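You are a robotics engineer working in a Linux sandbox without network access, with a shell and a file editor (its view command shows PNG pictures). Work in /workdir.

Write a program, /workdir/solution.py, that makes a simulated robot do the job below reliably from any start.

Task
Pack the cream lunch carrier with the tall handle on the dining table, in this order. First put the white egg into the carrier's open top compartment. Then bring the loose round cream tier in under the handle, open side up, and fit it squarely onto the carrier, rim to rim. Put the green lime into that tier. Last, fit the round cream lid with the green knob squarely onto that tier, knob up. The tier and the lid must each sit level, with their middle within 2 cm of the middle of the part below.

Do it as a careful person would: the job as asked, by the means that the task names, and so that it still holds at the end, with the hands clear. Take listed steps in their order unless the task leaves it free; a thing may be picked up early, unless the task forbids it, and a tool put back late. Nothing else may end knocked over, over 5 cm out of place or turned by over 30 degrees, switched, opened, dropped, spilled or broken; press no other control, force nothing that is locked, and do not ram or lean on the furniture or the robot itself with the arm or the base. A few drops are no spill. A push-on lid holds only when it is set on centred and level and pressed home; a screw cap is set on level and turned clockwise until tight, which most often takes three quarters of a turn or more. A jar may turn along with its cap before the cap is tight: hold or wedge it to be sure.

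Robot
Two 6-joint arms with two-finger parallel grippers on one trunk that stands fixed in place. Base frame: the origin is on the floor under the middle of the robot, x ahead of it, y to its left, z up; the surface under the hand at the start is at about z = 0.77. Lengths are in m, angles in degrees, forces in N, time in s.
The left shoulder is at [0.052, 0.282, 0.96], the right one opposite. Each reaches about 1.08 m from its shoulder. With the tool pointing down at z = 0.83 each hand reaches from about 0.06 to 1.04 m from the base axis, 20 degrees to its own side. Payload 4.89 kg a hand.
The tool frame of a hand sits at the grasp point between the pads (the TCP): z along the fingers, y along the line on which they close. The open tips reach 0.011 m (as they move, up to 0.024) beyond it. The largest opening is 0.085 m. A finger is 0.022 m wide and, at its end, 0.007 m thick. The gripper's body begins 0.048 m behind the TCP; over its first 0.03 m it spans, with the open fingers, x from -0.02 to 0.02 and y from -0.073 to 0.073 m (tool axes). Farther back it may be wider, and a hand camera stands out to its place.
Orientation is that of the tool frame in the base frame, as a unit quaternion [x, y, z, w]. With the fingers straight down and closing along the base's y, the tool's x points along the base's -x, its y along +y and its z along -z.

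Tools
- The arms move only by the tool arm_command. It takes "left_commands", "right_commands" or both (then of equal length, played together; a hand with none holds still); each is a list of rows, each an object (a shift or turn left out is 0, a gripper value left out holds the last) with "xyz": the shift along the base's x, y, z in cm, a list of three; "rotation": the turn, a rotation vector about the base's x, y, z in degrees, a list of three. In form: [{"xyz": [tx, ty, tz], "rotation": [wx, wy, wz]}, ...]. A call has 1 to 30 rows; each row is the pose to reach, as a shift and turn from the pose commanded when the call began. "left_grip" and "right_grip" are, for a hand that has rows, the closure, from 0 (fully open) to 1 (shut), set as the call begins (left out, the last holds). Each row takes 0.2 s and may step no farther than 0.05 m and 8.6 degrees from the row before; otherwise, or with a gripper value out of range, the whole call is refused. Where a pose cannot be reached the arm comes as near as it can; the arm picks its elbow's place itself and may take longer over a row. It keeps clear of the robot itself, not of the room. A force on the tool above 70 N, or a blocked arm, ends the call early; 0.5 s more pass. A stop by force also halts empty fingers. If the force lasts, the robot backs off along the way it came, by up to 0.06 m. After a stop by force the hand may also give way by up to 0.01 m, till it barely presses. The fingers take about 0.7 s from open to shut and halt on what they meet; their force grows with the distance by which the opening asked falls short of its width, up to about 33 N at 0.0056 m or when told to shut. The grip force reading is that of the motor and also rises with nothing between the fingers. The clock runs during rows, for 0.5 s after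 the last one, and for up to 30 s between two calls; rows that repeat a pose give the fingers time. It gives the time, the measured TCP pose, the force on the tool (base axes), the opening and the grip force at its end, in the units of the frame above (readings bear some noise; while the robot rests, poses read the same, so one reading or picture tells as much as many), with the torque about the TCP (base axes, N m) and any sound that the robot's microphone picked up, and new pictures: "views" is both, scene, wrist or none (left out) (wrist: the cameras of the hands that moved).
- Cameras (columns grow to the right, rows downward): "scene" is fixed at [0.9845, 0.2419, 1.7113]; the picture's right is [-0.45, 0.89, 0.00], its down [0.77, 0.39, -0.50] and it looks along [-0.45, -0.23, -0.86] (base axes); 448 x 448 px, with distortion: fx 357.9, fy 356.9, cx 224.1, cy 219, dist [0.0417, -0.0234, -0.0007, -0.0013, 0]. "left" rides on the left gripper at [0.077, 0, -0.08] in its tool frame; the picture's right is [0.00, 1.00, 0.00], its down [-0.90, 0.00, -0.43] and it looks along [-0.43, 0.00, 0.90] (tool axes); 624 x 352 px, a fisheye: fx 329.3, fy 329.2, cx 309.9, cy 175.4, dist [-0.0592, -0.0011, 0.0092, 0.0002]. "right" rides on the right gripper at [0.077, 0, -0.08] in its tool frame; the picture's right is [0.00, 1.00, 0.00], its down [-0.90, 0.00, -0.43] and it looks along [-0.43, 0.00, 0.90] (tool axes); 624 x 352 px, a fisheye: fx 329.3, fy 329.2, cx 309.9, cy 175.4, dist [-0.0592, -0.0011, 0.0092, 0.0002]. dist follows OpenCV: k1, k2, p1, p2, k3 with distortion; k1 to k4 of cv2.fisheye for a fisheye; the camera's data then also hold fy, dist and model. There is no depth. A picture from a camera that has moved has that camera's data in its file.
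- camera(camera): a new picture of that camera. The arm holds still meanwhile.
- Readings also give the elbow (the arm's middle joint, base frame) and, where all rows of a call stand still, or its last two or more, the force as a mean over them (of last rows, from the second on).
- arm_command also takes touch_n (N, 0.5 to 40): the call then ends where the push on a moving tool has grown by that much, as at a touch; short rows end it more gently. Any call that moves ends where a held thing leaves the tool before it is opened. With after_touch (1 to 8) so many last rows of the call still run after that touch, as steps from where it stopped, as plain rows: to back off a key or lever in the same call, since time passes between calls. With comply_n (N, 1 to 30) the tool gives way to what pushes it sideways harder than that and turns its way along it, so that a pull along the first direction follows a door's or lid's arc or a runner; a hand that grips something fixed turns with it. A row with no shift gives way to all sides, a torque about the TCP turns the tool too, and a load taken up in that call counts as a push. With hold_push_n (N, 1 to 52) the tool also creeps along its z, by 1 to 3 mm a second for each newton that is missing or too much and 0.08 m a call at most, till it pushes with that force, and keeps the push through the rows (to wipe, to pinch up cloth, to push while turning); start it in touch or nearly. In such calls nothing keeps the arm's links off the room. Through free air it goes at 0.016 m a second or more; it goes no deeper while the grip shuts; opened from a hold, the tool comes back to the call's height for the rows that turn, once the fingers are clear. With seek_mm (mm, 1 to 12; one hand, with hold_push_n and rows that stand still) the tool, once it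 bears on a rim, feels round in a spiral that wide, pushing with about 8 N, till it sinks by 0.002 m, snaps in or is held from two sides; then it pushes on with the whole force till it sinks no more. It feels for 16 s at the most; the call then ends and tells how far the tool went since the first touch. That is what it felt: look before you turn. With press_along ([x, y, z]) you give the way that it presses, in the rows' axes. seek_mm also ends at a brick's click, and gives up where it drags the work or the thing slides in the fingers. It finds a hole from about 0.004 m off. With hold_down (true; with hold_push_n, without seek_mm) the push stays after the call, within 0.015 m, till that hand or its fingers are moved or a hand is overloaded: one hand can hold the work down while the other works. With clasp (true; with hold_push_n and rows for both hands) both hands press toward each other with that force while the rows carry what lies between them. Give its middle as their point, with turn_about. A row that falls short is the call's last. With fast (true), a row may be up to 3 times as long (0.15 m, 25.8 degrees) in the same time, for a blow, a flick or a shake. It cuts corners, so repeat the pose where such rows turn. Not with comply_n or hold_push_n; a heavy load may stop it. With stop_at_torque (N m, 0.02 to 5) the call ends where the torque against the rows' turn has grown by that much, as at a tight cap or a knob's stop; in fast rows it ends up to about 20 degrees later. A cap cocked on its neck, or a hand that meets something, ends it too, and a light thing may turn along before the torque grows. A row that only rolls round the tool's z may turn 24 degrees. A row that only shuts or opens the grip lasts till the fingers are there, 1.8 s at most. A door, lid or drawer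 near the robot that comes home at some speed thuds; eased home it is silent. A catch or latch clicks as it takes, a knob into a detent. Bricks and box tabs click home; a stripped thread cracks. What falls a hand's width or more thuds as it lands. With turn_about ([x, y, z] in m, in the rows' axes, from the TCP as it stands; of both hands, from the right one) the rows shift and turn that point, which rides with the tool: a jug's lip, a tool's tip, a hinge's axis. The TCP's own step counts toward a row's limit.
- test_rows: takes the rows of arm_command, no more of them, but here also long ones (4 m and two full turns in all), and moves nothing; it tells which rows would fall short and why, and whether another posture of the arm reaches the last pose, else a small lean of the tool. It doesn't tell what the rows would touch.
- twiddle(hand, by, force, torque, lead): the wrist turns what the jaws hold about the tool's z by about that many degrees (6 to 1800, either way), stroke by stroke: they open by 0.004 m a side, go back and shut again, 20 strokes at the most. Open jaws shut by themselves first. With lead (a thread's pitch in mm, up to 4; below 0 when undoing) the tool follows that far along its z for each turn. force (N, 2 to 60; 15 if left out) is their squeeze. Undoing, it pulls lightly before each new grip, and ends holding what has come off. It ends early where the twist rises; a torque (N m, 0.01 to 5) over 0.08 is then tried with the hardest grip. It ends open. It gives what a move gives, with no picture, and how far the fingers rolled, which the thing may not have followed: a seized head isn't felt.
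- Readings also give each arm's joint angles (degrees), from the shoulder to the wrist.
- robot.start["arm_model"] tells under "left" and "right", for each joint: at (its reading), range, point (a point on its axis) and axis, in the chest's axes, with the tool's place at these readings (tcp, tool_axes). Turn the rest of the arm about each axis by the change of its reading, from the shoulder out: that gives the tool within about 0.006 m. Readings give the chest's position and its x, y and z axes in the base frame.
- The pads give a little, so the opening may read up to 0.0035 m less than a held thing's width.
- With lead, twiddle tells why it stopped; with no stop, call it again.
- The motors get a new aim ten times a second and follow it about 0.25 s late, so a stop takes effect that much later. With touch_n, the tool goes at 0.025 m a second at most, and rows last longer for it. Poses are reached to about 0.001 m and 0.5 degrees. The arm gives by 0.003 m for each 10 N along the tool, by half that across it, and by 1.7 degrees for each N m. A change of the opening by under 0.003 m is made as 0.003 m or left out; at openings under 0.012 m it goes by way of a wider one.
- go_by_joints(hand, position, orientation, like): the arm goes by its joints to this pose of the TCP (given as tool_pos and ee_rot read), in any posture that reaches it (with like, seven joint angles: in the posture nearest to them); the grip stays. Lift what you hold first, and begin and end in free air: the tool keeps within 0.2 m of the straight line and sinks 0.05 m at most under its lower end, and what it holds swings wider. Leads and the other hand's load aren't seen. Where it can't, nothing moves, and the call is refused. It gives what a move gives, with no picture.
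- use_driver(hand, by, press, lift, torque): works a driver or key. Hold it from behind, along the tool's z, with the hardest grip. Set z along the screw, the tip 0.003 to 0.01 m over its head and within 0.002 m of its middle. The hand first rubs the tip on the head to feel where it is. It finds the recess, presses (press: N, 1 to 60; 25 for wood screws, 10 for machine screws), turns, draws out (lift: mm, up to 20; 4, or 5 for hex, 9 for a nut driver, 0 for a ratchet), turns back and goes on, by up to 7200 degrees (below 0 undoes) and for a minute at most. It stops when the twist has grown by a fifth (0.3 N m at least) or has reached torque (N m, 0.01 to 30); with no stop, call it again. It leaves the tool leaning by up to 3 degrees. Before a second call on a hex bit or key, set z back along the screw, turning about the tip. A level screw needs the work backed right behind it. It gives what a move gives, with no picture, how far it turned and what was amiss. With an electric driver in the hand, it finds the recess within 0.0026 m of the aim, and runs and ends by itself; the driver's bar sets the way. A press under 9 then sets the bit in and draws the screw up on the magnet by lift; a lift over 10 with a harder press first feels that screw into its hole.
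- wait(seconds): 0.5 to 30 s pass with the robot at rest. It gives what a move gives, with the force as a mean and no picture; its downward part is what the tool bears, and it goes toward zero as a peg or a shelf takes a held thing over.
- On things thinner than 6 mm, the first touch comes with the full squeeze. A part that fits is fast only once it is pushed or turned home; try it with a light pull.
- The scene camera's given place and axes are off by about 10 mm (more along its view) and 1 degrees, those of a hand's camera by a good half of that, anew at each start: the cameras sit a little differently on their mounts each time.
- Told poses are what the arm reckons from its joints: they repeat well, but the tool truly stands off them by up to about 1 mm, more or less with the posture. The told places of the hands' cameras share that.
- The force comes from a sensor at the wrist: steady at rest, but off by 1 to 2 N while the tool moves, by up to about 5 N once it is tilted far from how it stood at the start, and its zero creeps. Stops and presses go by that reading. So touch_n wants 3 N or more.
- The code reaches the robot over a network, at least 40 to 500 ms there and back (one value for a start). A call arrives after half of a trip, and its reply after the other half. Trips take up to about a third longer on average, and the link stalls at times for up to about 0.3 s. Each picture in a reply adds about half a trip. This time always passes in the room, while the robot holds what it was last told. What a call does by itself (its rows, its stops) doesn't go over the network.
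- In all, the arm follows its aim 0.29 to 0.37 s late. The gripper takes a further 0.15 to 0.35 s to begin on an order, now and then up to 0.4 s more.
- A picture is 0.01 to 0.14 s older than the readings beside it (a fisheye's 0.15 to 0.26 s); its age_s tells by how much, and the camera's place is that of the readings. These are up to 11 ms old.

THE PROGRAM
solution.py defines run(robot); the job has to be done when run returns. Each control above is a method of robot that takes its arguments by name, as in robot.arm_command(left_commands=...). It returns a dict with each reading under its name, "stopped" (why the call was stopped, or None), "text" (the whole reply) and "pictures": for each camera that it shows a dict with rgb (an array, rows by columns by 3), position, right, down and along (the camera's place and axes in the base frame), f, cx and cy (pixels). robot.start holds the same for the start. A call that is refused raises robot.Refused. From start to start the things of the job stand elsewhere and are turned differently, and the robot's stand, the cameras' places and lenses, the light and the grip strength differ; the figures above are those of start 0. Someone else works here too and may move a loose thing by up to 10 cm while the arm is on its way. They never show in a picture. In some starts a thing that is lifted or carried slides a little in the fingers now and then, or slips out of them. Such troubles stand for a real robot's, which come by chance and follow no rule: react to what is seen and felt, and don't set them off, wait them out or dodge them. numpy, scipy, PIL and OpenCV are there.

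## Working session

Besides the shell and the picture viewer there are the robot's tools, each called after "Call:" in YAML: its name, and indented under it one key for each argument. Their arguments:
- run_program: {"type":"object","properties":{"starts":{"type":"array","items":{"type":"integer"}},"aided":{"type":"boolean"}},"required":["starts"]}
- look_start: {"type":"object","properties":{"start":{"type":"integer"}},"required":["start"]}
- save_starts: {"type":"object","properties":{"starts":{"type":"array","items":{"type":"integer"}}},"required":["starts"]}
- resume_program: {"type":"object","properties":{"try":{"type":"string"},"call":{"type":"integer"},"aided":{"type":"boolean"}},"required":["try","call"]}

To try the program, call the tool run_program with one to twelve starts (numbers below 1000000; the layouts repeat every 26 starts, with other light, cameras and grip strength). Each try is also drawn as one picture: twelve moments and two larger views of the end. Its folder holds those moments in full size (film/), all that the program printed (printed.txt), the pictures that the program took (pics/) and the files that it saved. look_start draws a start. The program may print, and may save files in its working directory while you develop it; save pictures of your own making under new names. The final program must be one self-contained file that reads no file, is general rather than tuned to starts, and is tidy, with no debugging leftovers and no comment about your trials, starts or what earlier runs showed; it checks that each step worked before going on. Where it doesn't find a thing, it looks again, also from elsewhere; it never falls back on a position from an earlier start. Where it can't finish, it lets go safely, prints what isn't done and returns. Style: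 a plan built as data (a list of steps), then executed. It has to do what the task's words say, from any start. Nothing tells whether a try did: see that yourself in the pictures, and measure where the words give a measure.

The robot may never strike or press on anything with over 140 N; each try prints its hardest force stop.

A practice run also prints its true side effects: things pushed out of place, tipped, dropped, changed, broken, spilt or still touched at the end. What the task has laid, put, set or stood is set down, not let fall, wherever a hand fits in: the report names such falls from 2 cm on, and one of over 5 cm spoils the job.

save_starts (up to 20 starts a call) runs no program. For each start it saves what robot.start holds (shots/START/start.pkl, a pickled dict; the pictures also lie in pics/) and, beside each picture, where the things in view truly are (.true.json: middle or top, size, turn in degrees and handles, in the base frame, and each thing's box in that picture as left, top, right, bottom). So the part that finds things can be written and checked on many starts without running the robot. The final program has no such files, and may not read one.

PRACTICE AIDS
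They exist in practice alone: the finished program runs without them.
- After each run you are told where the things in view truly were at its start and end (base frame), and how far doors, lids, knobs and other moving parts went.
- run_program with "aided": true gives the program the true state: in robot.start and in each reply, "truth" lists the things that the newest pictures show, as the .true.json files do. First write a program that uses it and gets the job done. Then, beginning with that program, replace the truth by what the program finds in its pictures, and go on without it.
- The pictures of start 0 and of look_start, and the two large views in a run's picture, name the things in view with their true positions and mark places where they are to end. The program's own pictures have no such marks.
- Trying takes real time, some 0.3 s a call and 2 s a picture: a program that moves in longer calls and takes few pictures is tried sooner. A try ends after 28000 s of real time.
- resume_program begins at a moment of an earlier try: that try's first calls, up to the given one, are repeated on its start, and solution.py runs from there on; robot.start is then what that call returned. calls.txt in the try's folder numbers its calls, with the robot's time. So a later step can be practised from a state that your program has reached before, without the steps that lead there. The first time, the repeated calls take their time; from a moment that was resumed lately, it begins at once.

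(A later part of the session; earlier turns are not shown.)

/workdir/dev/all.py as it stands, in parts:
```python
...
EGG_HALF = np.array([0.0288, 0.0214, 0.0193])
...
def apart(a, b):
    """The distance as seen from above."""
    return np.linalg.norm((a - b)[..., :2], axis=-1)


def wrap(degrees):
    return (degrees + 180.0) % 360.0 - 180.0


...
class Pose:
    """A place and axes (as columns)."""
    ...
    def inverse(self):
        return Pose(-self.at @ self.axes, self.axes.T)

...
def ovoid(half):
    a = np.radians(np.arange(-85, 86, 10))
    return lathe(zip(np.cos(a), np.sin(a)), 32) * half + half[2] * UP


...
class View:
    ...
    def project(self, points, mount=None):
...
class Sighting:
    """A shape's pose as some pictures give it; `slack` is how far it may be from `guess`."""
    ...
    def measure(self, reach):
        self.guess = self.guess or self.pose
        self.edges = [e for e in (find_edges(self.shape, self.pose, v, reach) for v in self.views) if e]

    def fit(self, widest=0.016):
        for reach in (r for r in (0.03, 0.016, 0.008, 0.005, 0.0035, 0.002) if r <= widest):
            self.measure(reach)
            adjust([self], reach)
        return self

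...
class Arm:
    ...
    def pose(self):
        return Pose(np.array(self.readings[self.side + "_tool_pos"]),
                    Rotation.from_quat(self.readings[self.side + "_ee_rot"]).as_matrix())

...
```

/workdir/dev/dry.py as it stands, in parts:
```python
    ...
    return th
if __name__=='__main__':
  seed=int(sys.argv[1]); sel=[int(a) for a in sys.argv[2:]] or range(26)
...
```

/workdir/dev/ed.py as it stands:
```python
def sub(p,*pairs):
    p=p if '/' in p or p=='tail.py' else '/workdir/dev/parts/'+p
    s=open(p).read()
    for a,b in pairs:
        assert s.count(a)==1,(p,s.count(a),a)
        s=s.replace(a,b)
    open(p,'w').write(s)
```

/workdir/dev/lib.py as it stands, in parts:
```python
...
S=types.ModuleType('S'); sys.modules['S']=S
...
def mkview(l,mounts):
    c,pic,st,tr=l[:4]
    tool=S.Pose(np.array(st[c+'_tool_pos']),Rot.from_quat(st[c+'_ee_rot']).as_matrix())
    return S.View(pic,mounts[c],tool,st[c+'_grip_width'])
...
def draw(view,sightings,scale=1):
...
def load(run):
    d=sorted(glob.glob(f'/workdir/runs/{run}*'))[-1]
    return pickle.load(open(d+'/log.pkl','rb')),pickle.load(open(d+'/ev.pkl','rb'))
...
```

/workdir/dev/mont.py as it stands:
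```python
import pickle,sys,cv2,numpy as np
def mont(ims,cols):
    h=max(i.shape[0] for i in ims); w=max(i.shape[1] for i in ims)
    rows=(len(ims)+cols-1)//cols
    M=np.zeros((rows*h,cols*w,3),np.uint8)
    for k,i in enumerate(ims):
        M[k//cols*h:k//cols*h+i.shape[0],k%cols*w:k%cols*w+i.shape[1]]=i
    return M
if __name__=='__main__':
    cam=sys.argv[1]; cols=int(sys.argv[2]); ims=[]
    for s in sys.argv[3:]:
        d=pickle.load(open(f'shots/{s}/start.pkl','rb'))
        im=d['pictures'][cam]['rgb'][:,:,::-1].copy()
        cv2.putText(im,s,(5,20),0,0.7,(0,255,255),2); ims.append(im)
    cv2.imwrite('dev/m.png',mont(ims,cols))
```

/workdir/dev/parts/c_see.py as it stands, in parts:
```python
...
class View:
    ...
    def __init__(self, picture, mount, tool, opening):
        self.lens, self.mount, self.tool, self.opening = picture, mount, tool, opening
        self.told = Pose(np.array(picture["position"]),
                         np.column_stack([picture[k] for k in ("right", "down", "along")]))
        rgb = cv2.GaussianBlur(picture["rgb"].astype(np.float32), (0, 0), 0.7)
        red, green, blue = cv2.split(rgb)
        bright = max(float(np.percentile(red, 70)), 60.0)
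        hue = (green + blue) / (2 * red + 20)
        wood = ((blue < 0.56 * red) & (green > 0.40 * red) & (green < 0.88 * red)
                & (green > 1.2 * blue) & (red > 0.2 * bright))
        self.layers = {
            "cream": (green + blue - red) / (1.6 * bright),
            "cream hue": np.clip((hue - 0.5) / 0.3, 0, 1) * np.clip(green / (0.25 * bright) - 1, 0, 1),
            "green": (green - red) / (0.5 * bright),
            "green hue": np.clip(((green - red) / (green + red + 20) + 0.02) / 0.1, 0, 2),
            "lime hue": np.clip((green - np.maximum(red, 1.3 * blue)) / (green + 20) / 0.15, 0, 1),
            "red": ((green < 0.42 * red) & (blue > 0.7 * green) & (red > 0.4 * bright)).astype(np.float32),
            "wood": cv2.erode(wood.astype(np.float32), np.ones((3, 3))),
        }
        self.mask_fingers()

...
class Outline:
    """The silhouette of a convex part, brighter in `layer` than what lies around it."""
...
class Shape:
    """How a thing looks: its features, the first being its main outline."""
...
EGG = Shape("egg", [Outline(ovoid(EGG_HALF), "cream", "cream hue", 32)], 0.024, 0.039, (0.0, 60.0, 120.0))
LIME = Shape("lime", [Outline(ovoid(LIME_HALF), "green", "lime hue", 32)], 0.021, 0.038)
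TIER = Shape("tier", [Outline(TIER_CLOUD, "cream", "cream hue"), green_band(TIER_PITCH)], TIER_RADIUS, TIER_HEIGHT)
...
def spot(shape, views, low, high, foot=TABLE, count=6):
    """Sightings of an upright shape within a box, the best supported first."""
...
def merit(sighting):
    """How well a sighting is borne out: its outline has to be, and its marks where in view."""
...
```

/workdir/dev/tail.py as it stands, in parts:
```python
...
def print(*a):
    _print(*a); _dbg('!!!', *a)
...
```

```bash
cd /workdir/dev && cat > t14.py <<'EOF'
from lib import *
ims=[]
for run,idx in (('009_start10',(12,13)),('009_start13',(12,13)),('009_start1',(9,10))):
    d='/workdir/runs/'+run; L=pickle.load(open(d+'/log.pkl','rb'))
    for i in idx: ims.append(L[i][1]['rgb'][:,:,::-1])
cv2.imwrite('m.png',mont(ims,2))
EOF
python3 t14.py; grep -h "see_load" ../runs/009*/dbg.txt | cut -c1-110 | awk '{$1="";print}' | grep "\[[0-9]*, [0-9]*\]"; grep -h "see_in_carrier None egg" ../runs/00[789]*/dbg.txt | cut -c1-100
```

```text
 see_load [19, 20] tier [0.0, -1.5, 0.6] tilt 0.7/1 load [ 8.7 72.5 44.8] cpu 0.1
 see_load [32, 33] lid [-0.1, -1.2, -0.1] tilt 0.7/0 load [38.4 0.6 47.6] cpu 0.1
 see_load [28, 29] tier [0.1, -0.4, -0.0] tilt 0.8/0 load [-10. 70.9 45.5] cpu 0.1
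 see_load [41, 42] lid [0.5, -0.1, -0.1] tilt 1.5/1 load [37.8 -0.3 44.3] cpu 0.2
 see_load [17, 18] tier [1.6, -0.2, 0.1] tilt 0.3/1 load [-2.6 71.4 45.6] cpu 0.1
 see_load [30, 31] lid [0.7, 0.5, -0.3] tilt 1.5/1 load [38. -0.3 44.6] cpu 0.1
 see_load [28, 29] tier [0.2, -1.5, 0.6] tilt 0.4/0 load [ 7. 70.7 44.6] cpu 0.1
 see_load [41, 42] lid [0.1, -1.9, 0.3] tilt 1.4/1 load [37.3 -0.5 44.5] cpu 0.1
 see_load [17, 18] tier [0.0, -0.3, -1.0] tilt 1.0/1 load [ 3.4 73.6 45.6] cpu 0.1
 see_load [30, 31] lid [-0.8, -0.8, -1.2] tilt 1.1/1 load [35.8 0.4 45.3] cpu 0.1
 see_load [17, 18] tier [-0.8, -0.1, 0.3] tilt 1.1/1 load [11.7 71.3 45.5] cpu 0.1
 see_load [30, 31] lid [0.5, -0.3, 0.6] tilt 1.3/0 load [36.8 -0.3 45. ] cpu 0.1
 see_load [17, 18] tier [1.1, -1.0, 0.9] tilt 0.5/0 load [ 2.8 73.1 45.6] cpu 0.1
 see_load [30, 31] lid [0.5, -0.6, 0.9] tilt 1.5/1 load [35.9 -0.5 44.9] cpu 0.1
 see_load [17, 18] tier [0.1, -0.7, 0.5] tilt 0.9/1 load [-7.8 72.9 45.1] cpu 0.1
 see_load [30, 31] lid [0.3, -0.4, 0.1] tilt 0.1/0 load [36.5 0.1 44.3] cpu 0.2
 see_load [17, 18] tier [1.3, -0.3, 0.5] tilt 0.7/0 load [ 8.3 71.1 44.9] cpu 0.1
 see_load [30, 31] lid [0.1, -0.5, -0.1] tilt 1.2/1 load [36.1 0.1 45.2] cpu 0.1
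 see_load [17, 18] tier [0.3, 0.5, -0.5] tilt 0.5/0 load [-5. 73.5 46.3] cpu 0.1
 see_load [30, 31] lid [-0.7, 0.0, -0.5] tilt 0.7/0 load [36. -0.1 44.8] cpu 0.1
 see_load [17, 18] tier [0.9, 0.7, -0.9] tilt 0.4/0 load [ 6.9 72.7 46.5] cpu 0.1
 see_load [30, 31] lid [0.1, 0.6, -0.5] tilt 0.8/1 load [36.7 0.7 44.8] cpu 0.1
 see_load [18, 19] tier [0.1, -0.9, 1.1] tilt 0.6/1 load [-0.4 72.5 45.2] cpu 0.1
 see_load [31, 32] lid [0.3, -0.5, 0.2] tilt 0.9/0 load [36.4 -0.4 44.6] cpu 0.1
107.0 see_in_carrier None egg [-0.5, -0.1, 0.0] tilt 0.0/0 true [0.71, -0.276, 0.849] mounts [  1.8 
122.0 see_in_carrier None egg [0.4, -0.8, -0.0] tilt 0.0/0 true [0.71, -0.279, 0.849] mounts [-0.8 -
122.1 see_in_carrier None egg [0.6, -0.1, -0.0] tilt 0.0/0 true [0.719, -0.201, 0.849] mounts [ -3.9
112.2 see_in_carrier None egg [-0.2, 0.6, 0.0] tilt 0.0/0 true [0.71, -0.282, 0.849] mounts [-0.   0
110.7 see_in_carrier None egg [-0.9, 0.2, 0.0] tilt 0.0/0 true [0.709, -0.271, 0.849] mounts [-1.1  
114.8 see_in_carrier None egg [-0.5, 0.1, -0.0] tilt 0.0/0 true [0.76, -0.226, 0.849] mounts [-4.3 -
184.3 see_in_carrier None egg [1.2, -0.2, -0.0] tilt 0.0/0 true [0.71, -0.226, 0.849] mounts [ -1.2 
108.5 see_in_carrier None egg [-6.7, -9.0, -0.0] tilt 0.0/0 true [0.704, -0.278, 0.849] mounts [-2.7
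113.0 see_in_carrier None egg [-0.3, 0.9, -0.0] tilt 0.0/0 true [0.71, -0.273, 0.849] mounts [-1.3  
133.1 see_in_carrier None egg [0.2, 0.3, -0.0] tilt 0.0/0 true [0.755, -0.227, 0.849] mounts [ 3.7 -
112.5 see_in_carrier None egg None true [0.71, -0.224, 0.849] mounts [ 2.2  2.3 -6.8  3.9 10.6  7.1]
187.8 see_in_carrier None egg [0.0, 1.5, -0.0] tilt 0.0/0 true [0.71, -0.224, 0.849] mounts [ 3.   2
118.9 see_in_carrier None egg [1.1, 0.2, 0.0] tilt 0.0/0 true [0.755, -0.273, 0.849] mounts [ 1.6  1
113.0 see_in_carrier None egg None true [0.71, -0.224, 0.849] mounts [-1.7 -1.5 -4.9 12.7  1.   4.5]
189.4 see_in_carrier None egg [0.2, -1.6, 0.0] tilt 0.0/0 true [0.71, -0.224, 0.849] mounts [-1.1 -1
127.0 see_in_carrier None egg [-0.0, 0.1, -0.0] tilt 0.0/0 true [0.709, -0.224, 0.849] mounts [-2.3 
112.9 see_in_carrier None egg [-0.3, 0.1, -0.0] tilt 0.0/0 true [0.711, -0.279, 0.849] mounts [ 2.8 
128.1 see_in_carrier None egg [0.4, -0.7, 0.0] tilt 0.0/0 true [0.71, -0.284, 0.849] mounts [ 1.4 -1
116.2 see_in_carrier None egg [0.2, 0.6, -0.0] tilt 0.0/0 true [0.759, -0.225, 0.849] mounts [-4.7 -
117.7 see_in_carrier None egg [-0.5, 0.2, -0.0] tilt 0.0/0 true [0.71, -0.225, 0.849] mounts [ -1.9 
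113.6 see_in_carrier None egg [-0.0, 0.3, -0.0] tilt 0.0/0 true [0.71, -0.272, 0.849] mounts [ -1.2 
115.6 see_in_carrier None egg [-0.1, 0.9, -0.0] tilt 0.0/0 true [0.759, -0.324, 0.849] mounts [-0.4 
113.9 see_in_carrier None egg [0.8, 1.1, 0.0] tilt 0.0/0 true [0.76, -0.326, 0.849] mounts [-5.4 -0.
```

View /workdir/dev/m.png

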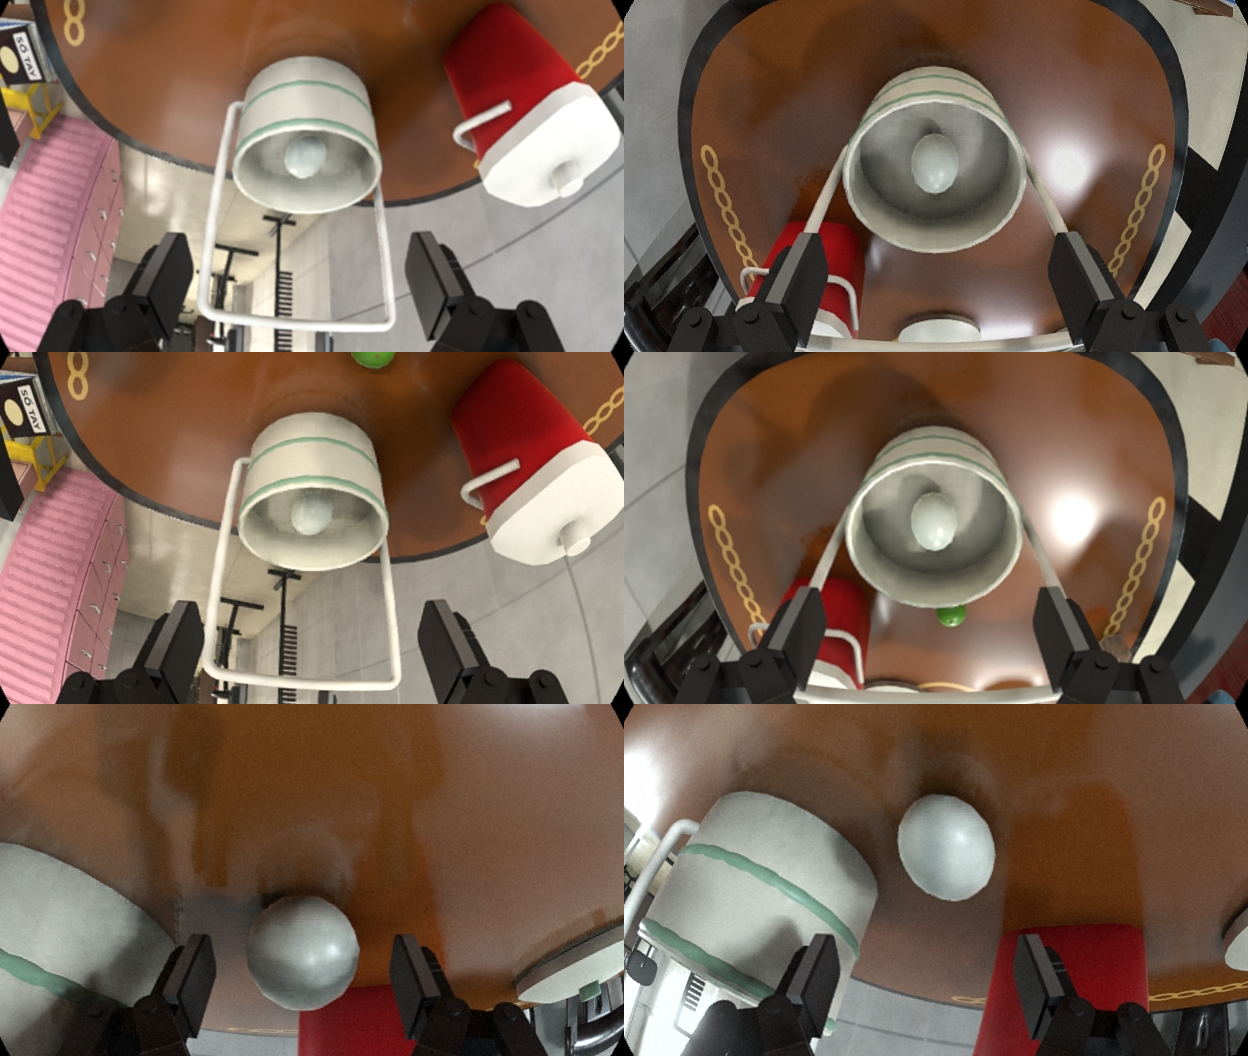

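```bash
cd /workdir/dev && cat > t15.py <<'EOF'
from lib import *
import os
def cases():
    for d in sorted(glob.glob('/workdir/runs/0*')):
        if not os.path.exists(d+'/ev.pkl') or os.path.basename(d)<'007': continue
        L=pickle.load(open(d+'/log.pkl','rb')); E=pickle.load(open(d+'/ev.pkl','rb'))
        for k,e in enumerate(E):
            if e['name']=='see_in_carrier':
                tops=[f for f in E[k+1:k+4] if f['name']=='see_top']
                if tops: yield os.path.basename(d),e['step'],tops[0],[mkview(L[i],tops[0]['mounts']) for i in tops[0]['views']],e['truth']
if __name__=='__main__':
  ims=[]
  for n,step,e,V,T in cases():
    if step!='egg': continue
    c=np.array(T['egg']['centre'])
    for v in V:
        u=v.project(c[None])[0].astype(int); rgb=cv2.GaussianBlur(v.lens['rgb'].astype(np.float32),(0,0),1.0)
        r,g,b=cv2.split(rgb); lay=(b-r)/(b+r+20)
        cr=lambda im:cv2.getRectSubPix(im,(110,110),(float(u[0]),float(u[1])))
        l=cr(lay); l=np.clip(128+(l-np.median(l[25:85,25:85]))*2500,0,255).astype(np.uint8)
        ims+=[cr(v.lens['rgb'][:,:,::-1].copy()),np.repeat(l[...,None],3,2)]
  cv2.imwrite('m.png',mont(ims,12))
EOF
python3 t15.py
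```

```text
(no output)
```

View /workdir/dev/m.png

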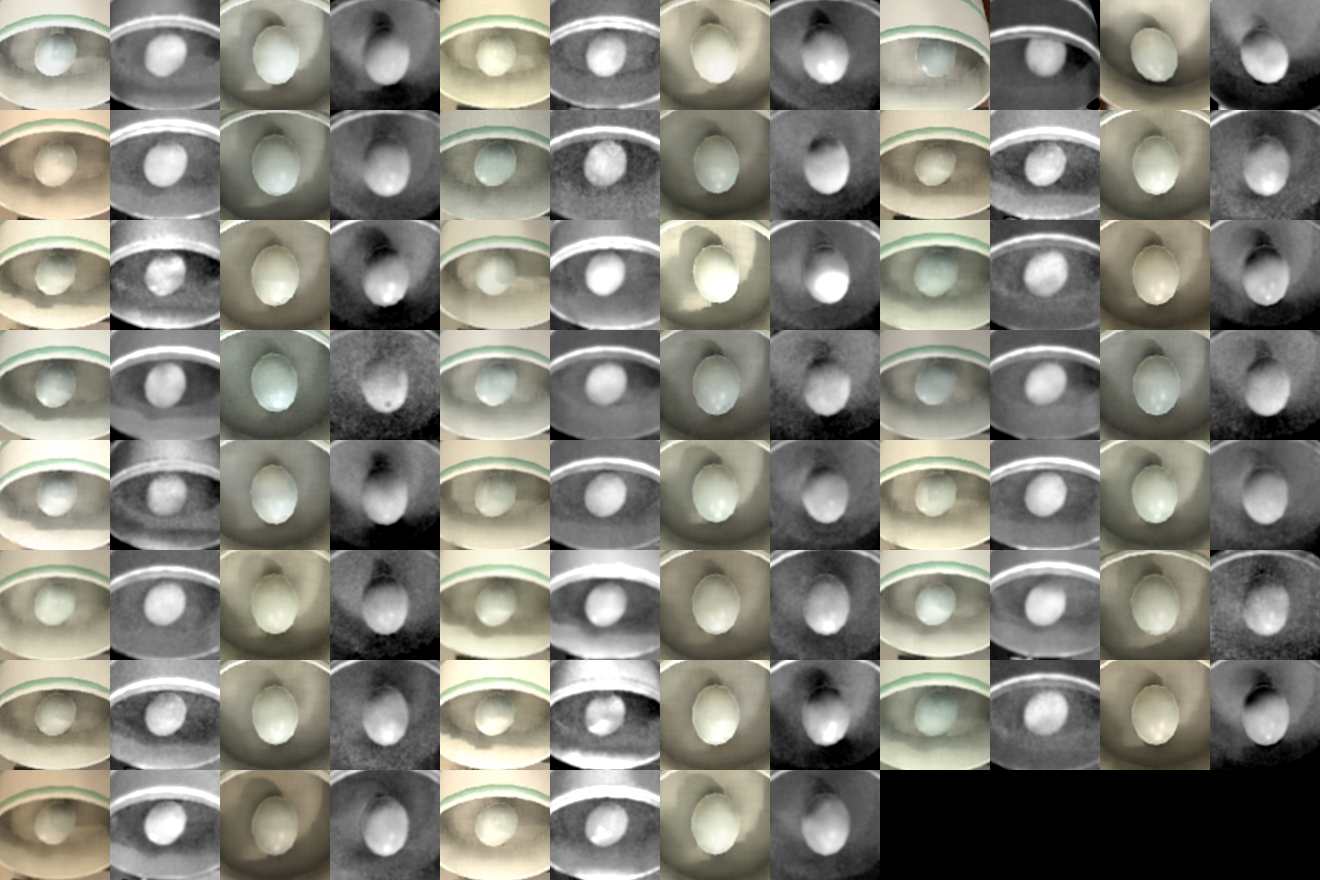

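```bash
cd /workdir/dev && python3 - <<'EOF'
from ed import sub
sub('c_see.py',
('''            "green": (green - red)''','''            "bluish": 2 + 8 * (blue - red) / (blue + red + 20),
            "green": (green - red)'''),
('''LIME = Shape(''','''EGG_ON_CREAM = replace(EGG, features=[Outline(ovoid(EGG_HALF), "bluish", "bluish", 32)])
LIME = Shape('''))
EOF
cat > t16.py <<'EOF'
from t15 import *
for n,step,e,V,T in cases():
    if step=='lid': continue
    c=np.array(T['comp' if step=='egg' else 'tier']['centre']); z=0.77+(1+(step!='egg'))*S.TIER_PITCH-S.TIER_FOOT+S.TIER_FLOOR
    out=[]
    for sh in (S.EGG_ON_CREAM,S.LIME):
        t=[s for s in S.spot(sh,V,c[:2]-0.03,c[:2]+0.03,z) if S.apart(s.pose.at,c)<S.TIER_BORE-0.015]
        out.append(f"{sh.name} {S.merit(t[0]):.2f} {np.round((t[0].pose.at[:2]-T[sh.name]['centre'][:2])*1000) if step==sh.name else ''}" if t else f'{sh.name} none')
    print(step,n,out)
EOF
python3 t16.py | sort
```

```text
egg 007_start0 ['egg 0.72 [-1.  0.]', 'lime none']
egg 007_start22 ['egg 0.74 [ 0. -0.]', 'lime none']
egg 008_start11 ['egg 0.66 [0. 1.]', 'lime none']
egg 008_start2 ['egg 0.73 [-0.  1.]', 'lime none']
egg 008_start3 ['egg 0.79 [-1.  1.]', 'lime none']
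egg 008_start4 ['egg 0.81 [-1.  1.]', 'lime none']
egg 008_start5 ['egg 0.69 [-0.  1.]', 'lime none']
egg 008_start6 ['egg 0.78 [-1.  0.]', 'lime none']
egg 008_start7 ['egg 0.76 [-0.  1.]', 'lime none']
egg 009_start1 ['egg 0.76 [-0. -1.]', 'lime none']
egg 009_start10 ['egg 0.71 [-1.  2.]', 'lime none']
egg 009_start10 ['egg 0.73 [-1.  1.]', 'lime none']
egg 009_start12 ['egg 0.72 [1. 1.]', 'lime none']
egg 009_start13 ['egg 0.75 [-0.  0.]', 'lime none']
egg 009_start13 ['egg 0.78 [-0.  0.]', 'lime none']
egg 009_start14 ['egg 0.76 [-0.  0.]', 'lime none']
egg 009_start15 ['egg 0.84 [-0.  1.]', 'lime none']
egg 009_start16 ['egg 0.76 [-0. -0.]', 'lime none']
egg 009_start4 ['egg 0.83 [0. 1.]', 'lime none']
egg 009_start5 ['egg 0.72 [-1.  1.]', 'lime none']
egg 009_start7 ['egg 0.80 [-0.  1.]', 'lime none']
egg 009_start8 ['egg 0.79 [-1.  2.]', 'lime none']
egg 009_start9 ['egg 0.84 [0. 0.]', 'lime none']
lime 007_start0 ['egg 0.32 ', 'lime 0.94 [-1.  0.]']
lime 007_start22 ['egg 0.28 ', 'lime 0.97 [0. 1.]']
lime 008_start11 ['egg 0.21 ', 'lime 0.97 [-0.  1.]']
lime 008_start2 ['egg 0.33 ', 'lime 0.97 [-1.  0.]']
lime 008_start3 ['egg 0.25 ', 'lime 0.94 [-1. -1.]']
lime 008_start6 ['egg 0.31 ', 'lime 0.97 [-1. -1.]']
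lime 009_start1 ['egg 0.20 ', 'lime 0.95 [-0. -2.]']
lime 009_start10 ['egg 0.21 ', 'lime 0.97 [-0.  0.]']
lime 009_start12 ['egg 0.25 ', 'lime 0.95 [1. 1.]']
lime 009_start13 ['egg 0.21 ', 'lime 0.97 [-1. -2.]']
lime 009_start14 ['egg 0.29 ', 'lime 0.97 [-0.  1.]']
lime 009_start15 ['egg none', 'lime 0.97 [-0.  0.]']
lime 009_start16 ['egg 0.33 ', 'lime 0.97 [ 0. -1.]']
lime 009_start4 ['egg 0.27 ', 'lime 0.97 [0. 0.]']
lime 009_start5 ['egg 0.26 ', 'lime 0.94 [-1.  0.]']
lime 009_start7 ['egg 0.24 ', 'lime 0.97 [-1.  0.]']
lime 009_start8 ['egg 0.30 ', 'lime 0.95 [-0.  2.]']
lime 009_start9 ['egg 0.27 ', 'lime 0.97 [ 1. -1.]']
tier 007_start0 ['egg 0.29 ', 'lime none']
tier 007_start22 ['egg 0.28 ', 'lime none']
tier 008_start11 ['egg 0.29 ', 'lime none']
tier 008_start2 ['egg 0.28 ', 'lime none']
tier 008_start3 ['egg 0.26 ', 'lime none']
tier 008_start6 ['egg 0.21 ', 'lime none']
tier 009_start1 ['egg 0.24 ', 'lime none']
tier 009_start10 ['egg 0.28 ', 'lime none']
tier 009_start12 ['egg 0.33 ', 'lime none']
tier 009_start13 ['egg 0.28 ', 'lime none']
tier 009_start14 ['egg 0.30 ', 'lime none']
tier 009_start15 ['egg 0.26 ', 'lime none']
tier 009_start16 ['egg 0.28 ', 'lime none']
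tier 009_start4 ['egg 0.26 ', 'lime none']
tier 009_start5 ['egg 0.31 ', 'lime none']
tier 009_start7 ['egg 0.32 ', 'lime none']
tier 009_start8 ['egg 0.19 ', 'lime none']
tier 009_start9 ['egg 0.27 ', 'lime none']
```

```bash
cd /workdir/dev && cat > t17.py <<'EOF'
from lib import *
import os
ims=[]
for d in sorted(glob.glob('/workdir/runs/0*')):
    if not os.path.exists(d+'/ev.pkl') or os.path.basename(d)<'008': continue
    L=pickle.load(open(d+'/log.pkl','rb')); E=pickle.load(open(d+'/ev.pkl','rb')); out=[]
    for e in E:
        if e['name']=='see_again' and len(e['views'])==1 and e['step']=='egg':
            V=[mkview(L[i],e['mounts']) for i in e['views']]; p=S.Pose(*e['things']['egg']); ty=e['truth']['egg']['yaw']
            s=S.Sighting(S.EGG,p,V,S.TURNED); s.measure(0.002); m0=S.merit(s); s.fit(0.008)
            s2=S.Sighting(S.EGG,p,V,S.TURNED*(1,1,1,1,1,0.05)).fit(0.008)
            w=lambda y:round(float(S.wrap(2*(y-ty))/2))
            out.append(f"old {w(p.yaw)} {m0:.2f} new {w(s.pose.yaw)} {S.merit(s):.2f} stiff {w(s2.pose.yaw)} {S.merit(s2):.2f}")
            if d.endswith('009_start1'): ims.append(draw(V[0],[s],2))
    print(os.path.basename(d),' | '.join(out))
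cv2.imwrite('m.png',mont([i[100:650,350:950] for i in ims[1:3]],2))
EOF
python3 t17.py
```

```text
008_start1 
008_start11 old 2 0.59 new 0 0.94 stiff 1 0.94 | old 2 0.88 new 1 0.94 stiff 1 0.94
008_start2 old -1 0.35 new 0 0.94 stiff -1 0.94 | old -2 0.60 new -4 0.66 stiff -3 0.67
008_start3 old 0 0.73 new 0 0.72 stiff 0 0.73 | old 0 0.70 new 0 0.70 stiff 0 0.70
008_start4 old 0 0.56 new 0 0.94 stiff 0 0.94 | old 0 0.90 new 0 0.93 stiff 0 0.93
008_start5 old 1 0.88 new 1 0.94 stiff 1 0.94 | old 1 0.94 new 1 0.94 stiff 1 0.94
008_start6 old 0 0.88 new -1 0.94 stiff -1 0.94 | old -1 0.68 new -10 0.70 stiff -2 0.69
008_start7 old -1 0.35 new 0 0.94 stiff -1 0.94 | old -1 0.85 new -2 0.91 stiff -2 0.91
009_start1 old 1 0.76 new 0 0.82 stiff 0 0.82 | old 0 0.51 new -13 0.59 stiff -2 0.51 | old -13 0.65 new 0 0.88 stiff -10 0.74 | old -9 0.55 new -3 0.64 stiff -7 0.61
009_start10 old -1 0.56 new 0 0.94 stiff 0 0.94 | old -1 0.81 new -1 0.89 stiff -1 0.89
009_start12 old 2 0.35 new 0 0.90 stiff 0 0.90 | old 1 0.80 new 0 0.84 stiff 0 0.84
009_start13 old 0 0.94 new 1 0.94 stiff 0 0.94 | old 0 0.94 new -1 0.94 stiff -1 0.94
009_start14 old -2 0.29 new -1 0.94 stiff -1 0.94 | old -2 0.85 new -2 0.94 stiff -2 0.94
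009_start15 old 1 0.88 new 1 0.94 stiff 1 0.94 | old 0 0.94 new 1 0.94 stiff 1 0.94
009_start16 old -2 0.74 new -2 0.82 stiff -2 0.82 | old -2 0.61 new -7 0.69 stiff -3 0.69
009_start4 old 0 0.71 new 0 0.94 stiff 0 0.94 | old 0 0.94 new 0 0.94 stiff 0 0.94
009_start5 old 2 0.74 new 1 0.94 stiff 1 0.94 | old 1 0.91 new 2 0.94 stiff 1 0.94
009_start7 old -1 0.44 new -1 0.94 stiff -1 0.94 | old -1 0.94 new -2 0.93 stiff -2 0.93
009_start8 old 2 0.67 new 1 0.87 stiff 1 0.87 | old 2 0.81 new 3 0.81 stiff 2 0.81
009_start9 old 1 0.94 new 0 0.94 stiff 1 0.94 | old 1 0.90 new 1 0.90 stiff 1 0.90
```

View /workdir/dev/m.png

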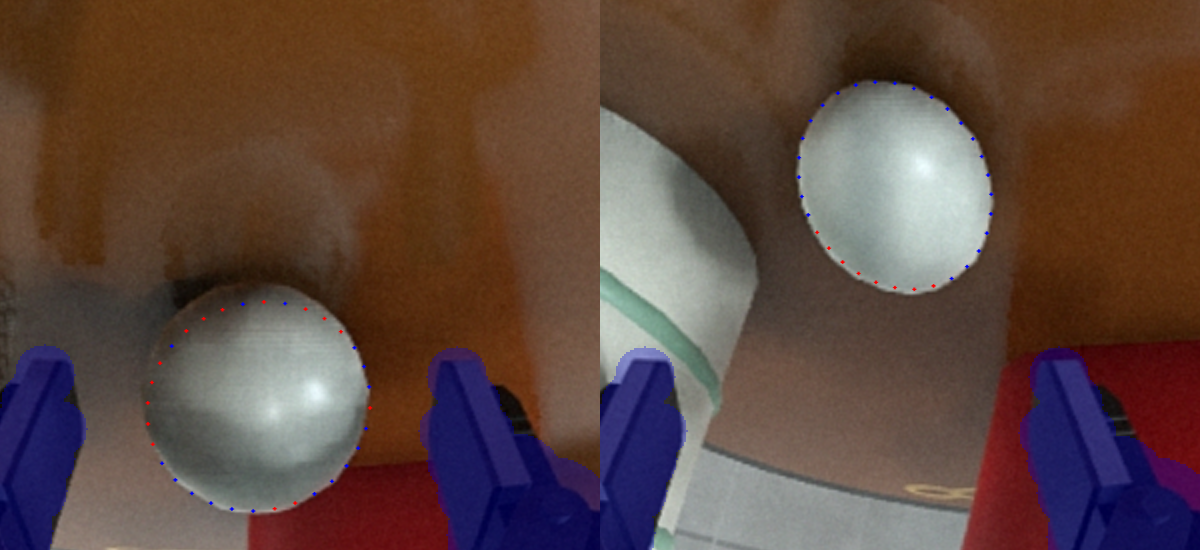

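```bash
cd /workdir/dev && cat > t18.py <<'EOF'
from lib import *
import os
for d in sorted(glob.glob('/workdir/runs/0*')):
    if not os.path.exists(d+'/ev.pkl') or os.path.basename(d)<(sys.argv[1] if len(sys.argv)>1 else '007'): continue
    L=pickle.load(open(d+'/log.pkl','rb')); last={}; out=[]; hand={}
    for i,l in enumerate(L):
        st=l[2]; tool=S.Pose(np.array(st['right_tool_pos']),Rot.from_quat(st['right_ee_rot']).as_matrix())
        for t in l[3] or []:
            if 'centre' not in t: continue
            n=t['name']; c=np.array(t['centre'])
            if n=='lunch carrier tier' and abs(c[2]-0.848)<0.003 and c[1]<-0.1: n='comp'
            if n in last and np.linalg.norm(c-last[n])>0.004 and abs(c[2]-last[n][2])<0.004 and t['foot_top_z'][0]<0.775: out.append(f"{n} moved {((c-last[n])*1000).round()[:2]} at pic {i} t{st['time_s']}")
            last[n]=c
            if st['right_grasp_force']>3 and np.linalg.norm(c-tool.at)<0.09 and n in ('duck egg','lime','lunch carrier tier','lunch carrier lid'):
                loc=tool.inverse()(c)
                if n in hand and (np.linalg.norm(loc-hand[n])>0.002 or t['tilt']>2) and n[:5]=='lunch': out.append(f"{n} slid {((loc-hand[n])*1000).round()} tilt {t['tilt']}")
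                if n not in hand and n[:5]!='lunch' and np.linalg.norm(loc-(0,0,0.012))>0.003: out.append(f"{n} at {(loc*1000).round()}")
                hand[n]=loc
    print(os.path.basename(d),out)
EOF
python3 t18.py
```

```text
007_start0 []
007_start11 []
007_start22 []
008_start1 []
008_start11 ['duck egg at [ 0.  1. 15.]', 'lunch carrier lid slid [-1.  0.  2.] tilt 2']
008_start2 []
008_start3 ['lunch carrier tier slid [0. 0. 9.] tilt 1']
008_start4 []
008_start5 []
008_start6 ['duck egg at [-1. -1. 16.]']
008_start7 []
009_start1 ['duck egg at [-2.  1. 17.]', 'lunch carrier lid slid [ 2. -1.  3.] tilt 0']
009_start10 []
009_start12 ['duck egg at [ 1. -1. 15.]']
009_start13 ['lime at [-1. -1. 17.]']
009_start14 []
009_start15 ['lunch carrier tier slid [ 4. -1.  1.] tilt 1']
009_start16 []
009_start4 []
009_start5 []
009_start7 []
009_start8 []
009_start9 ['lunch carrier tier moved [37. 40.] at pic 14 t130.3']
```

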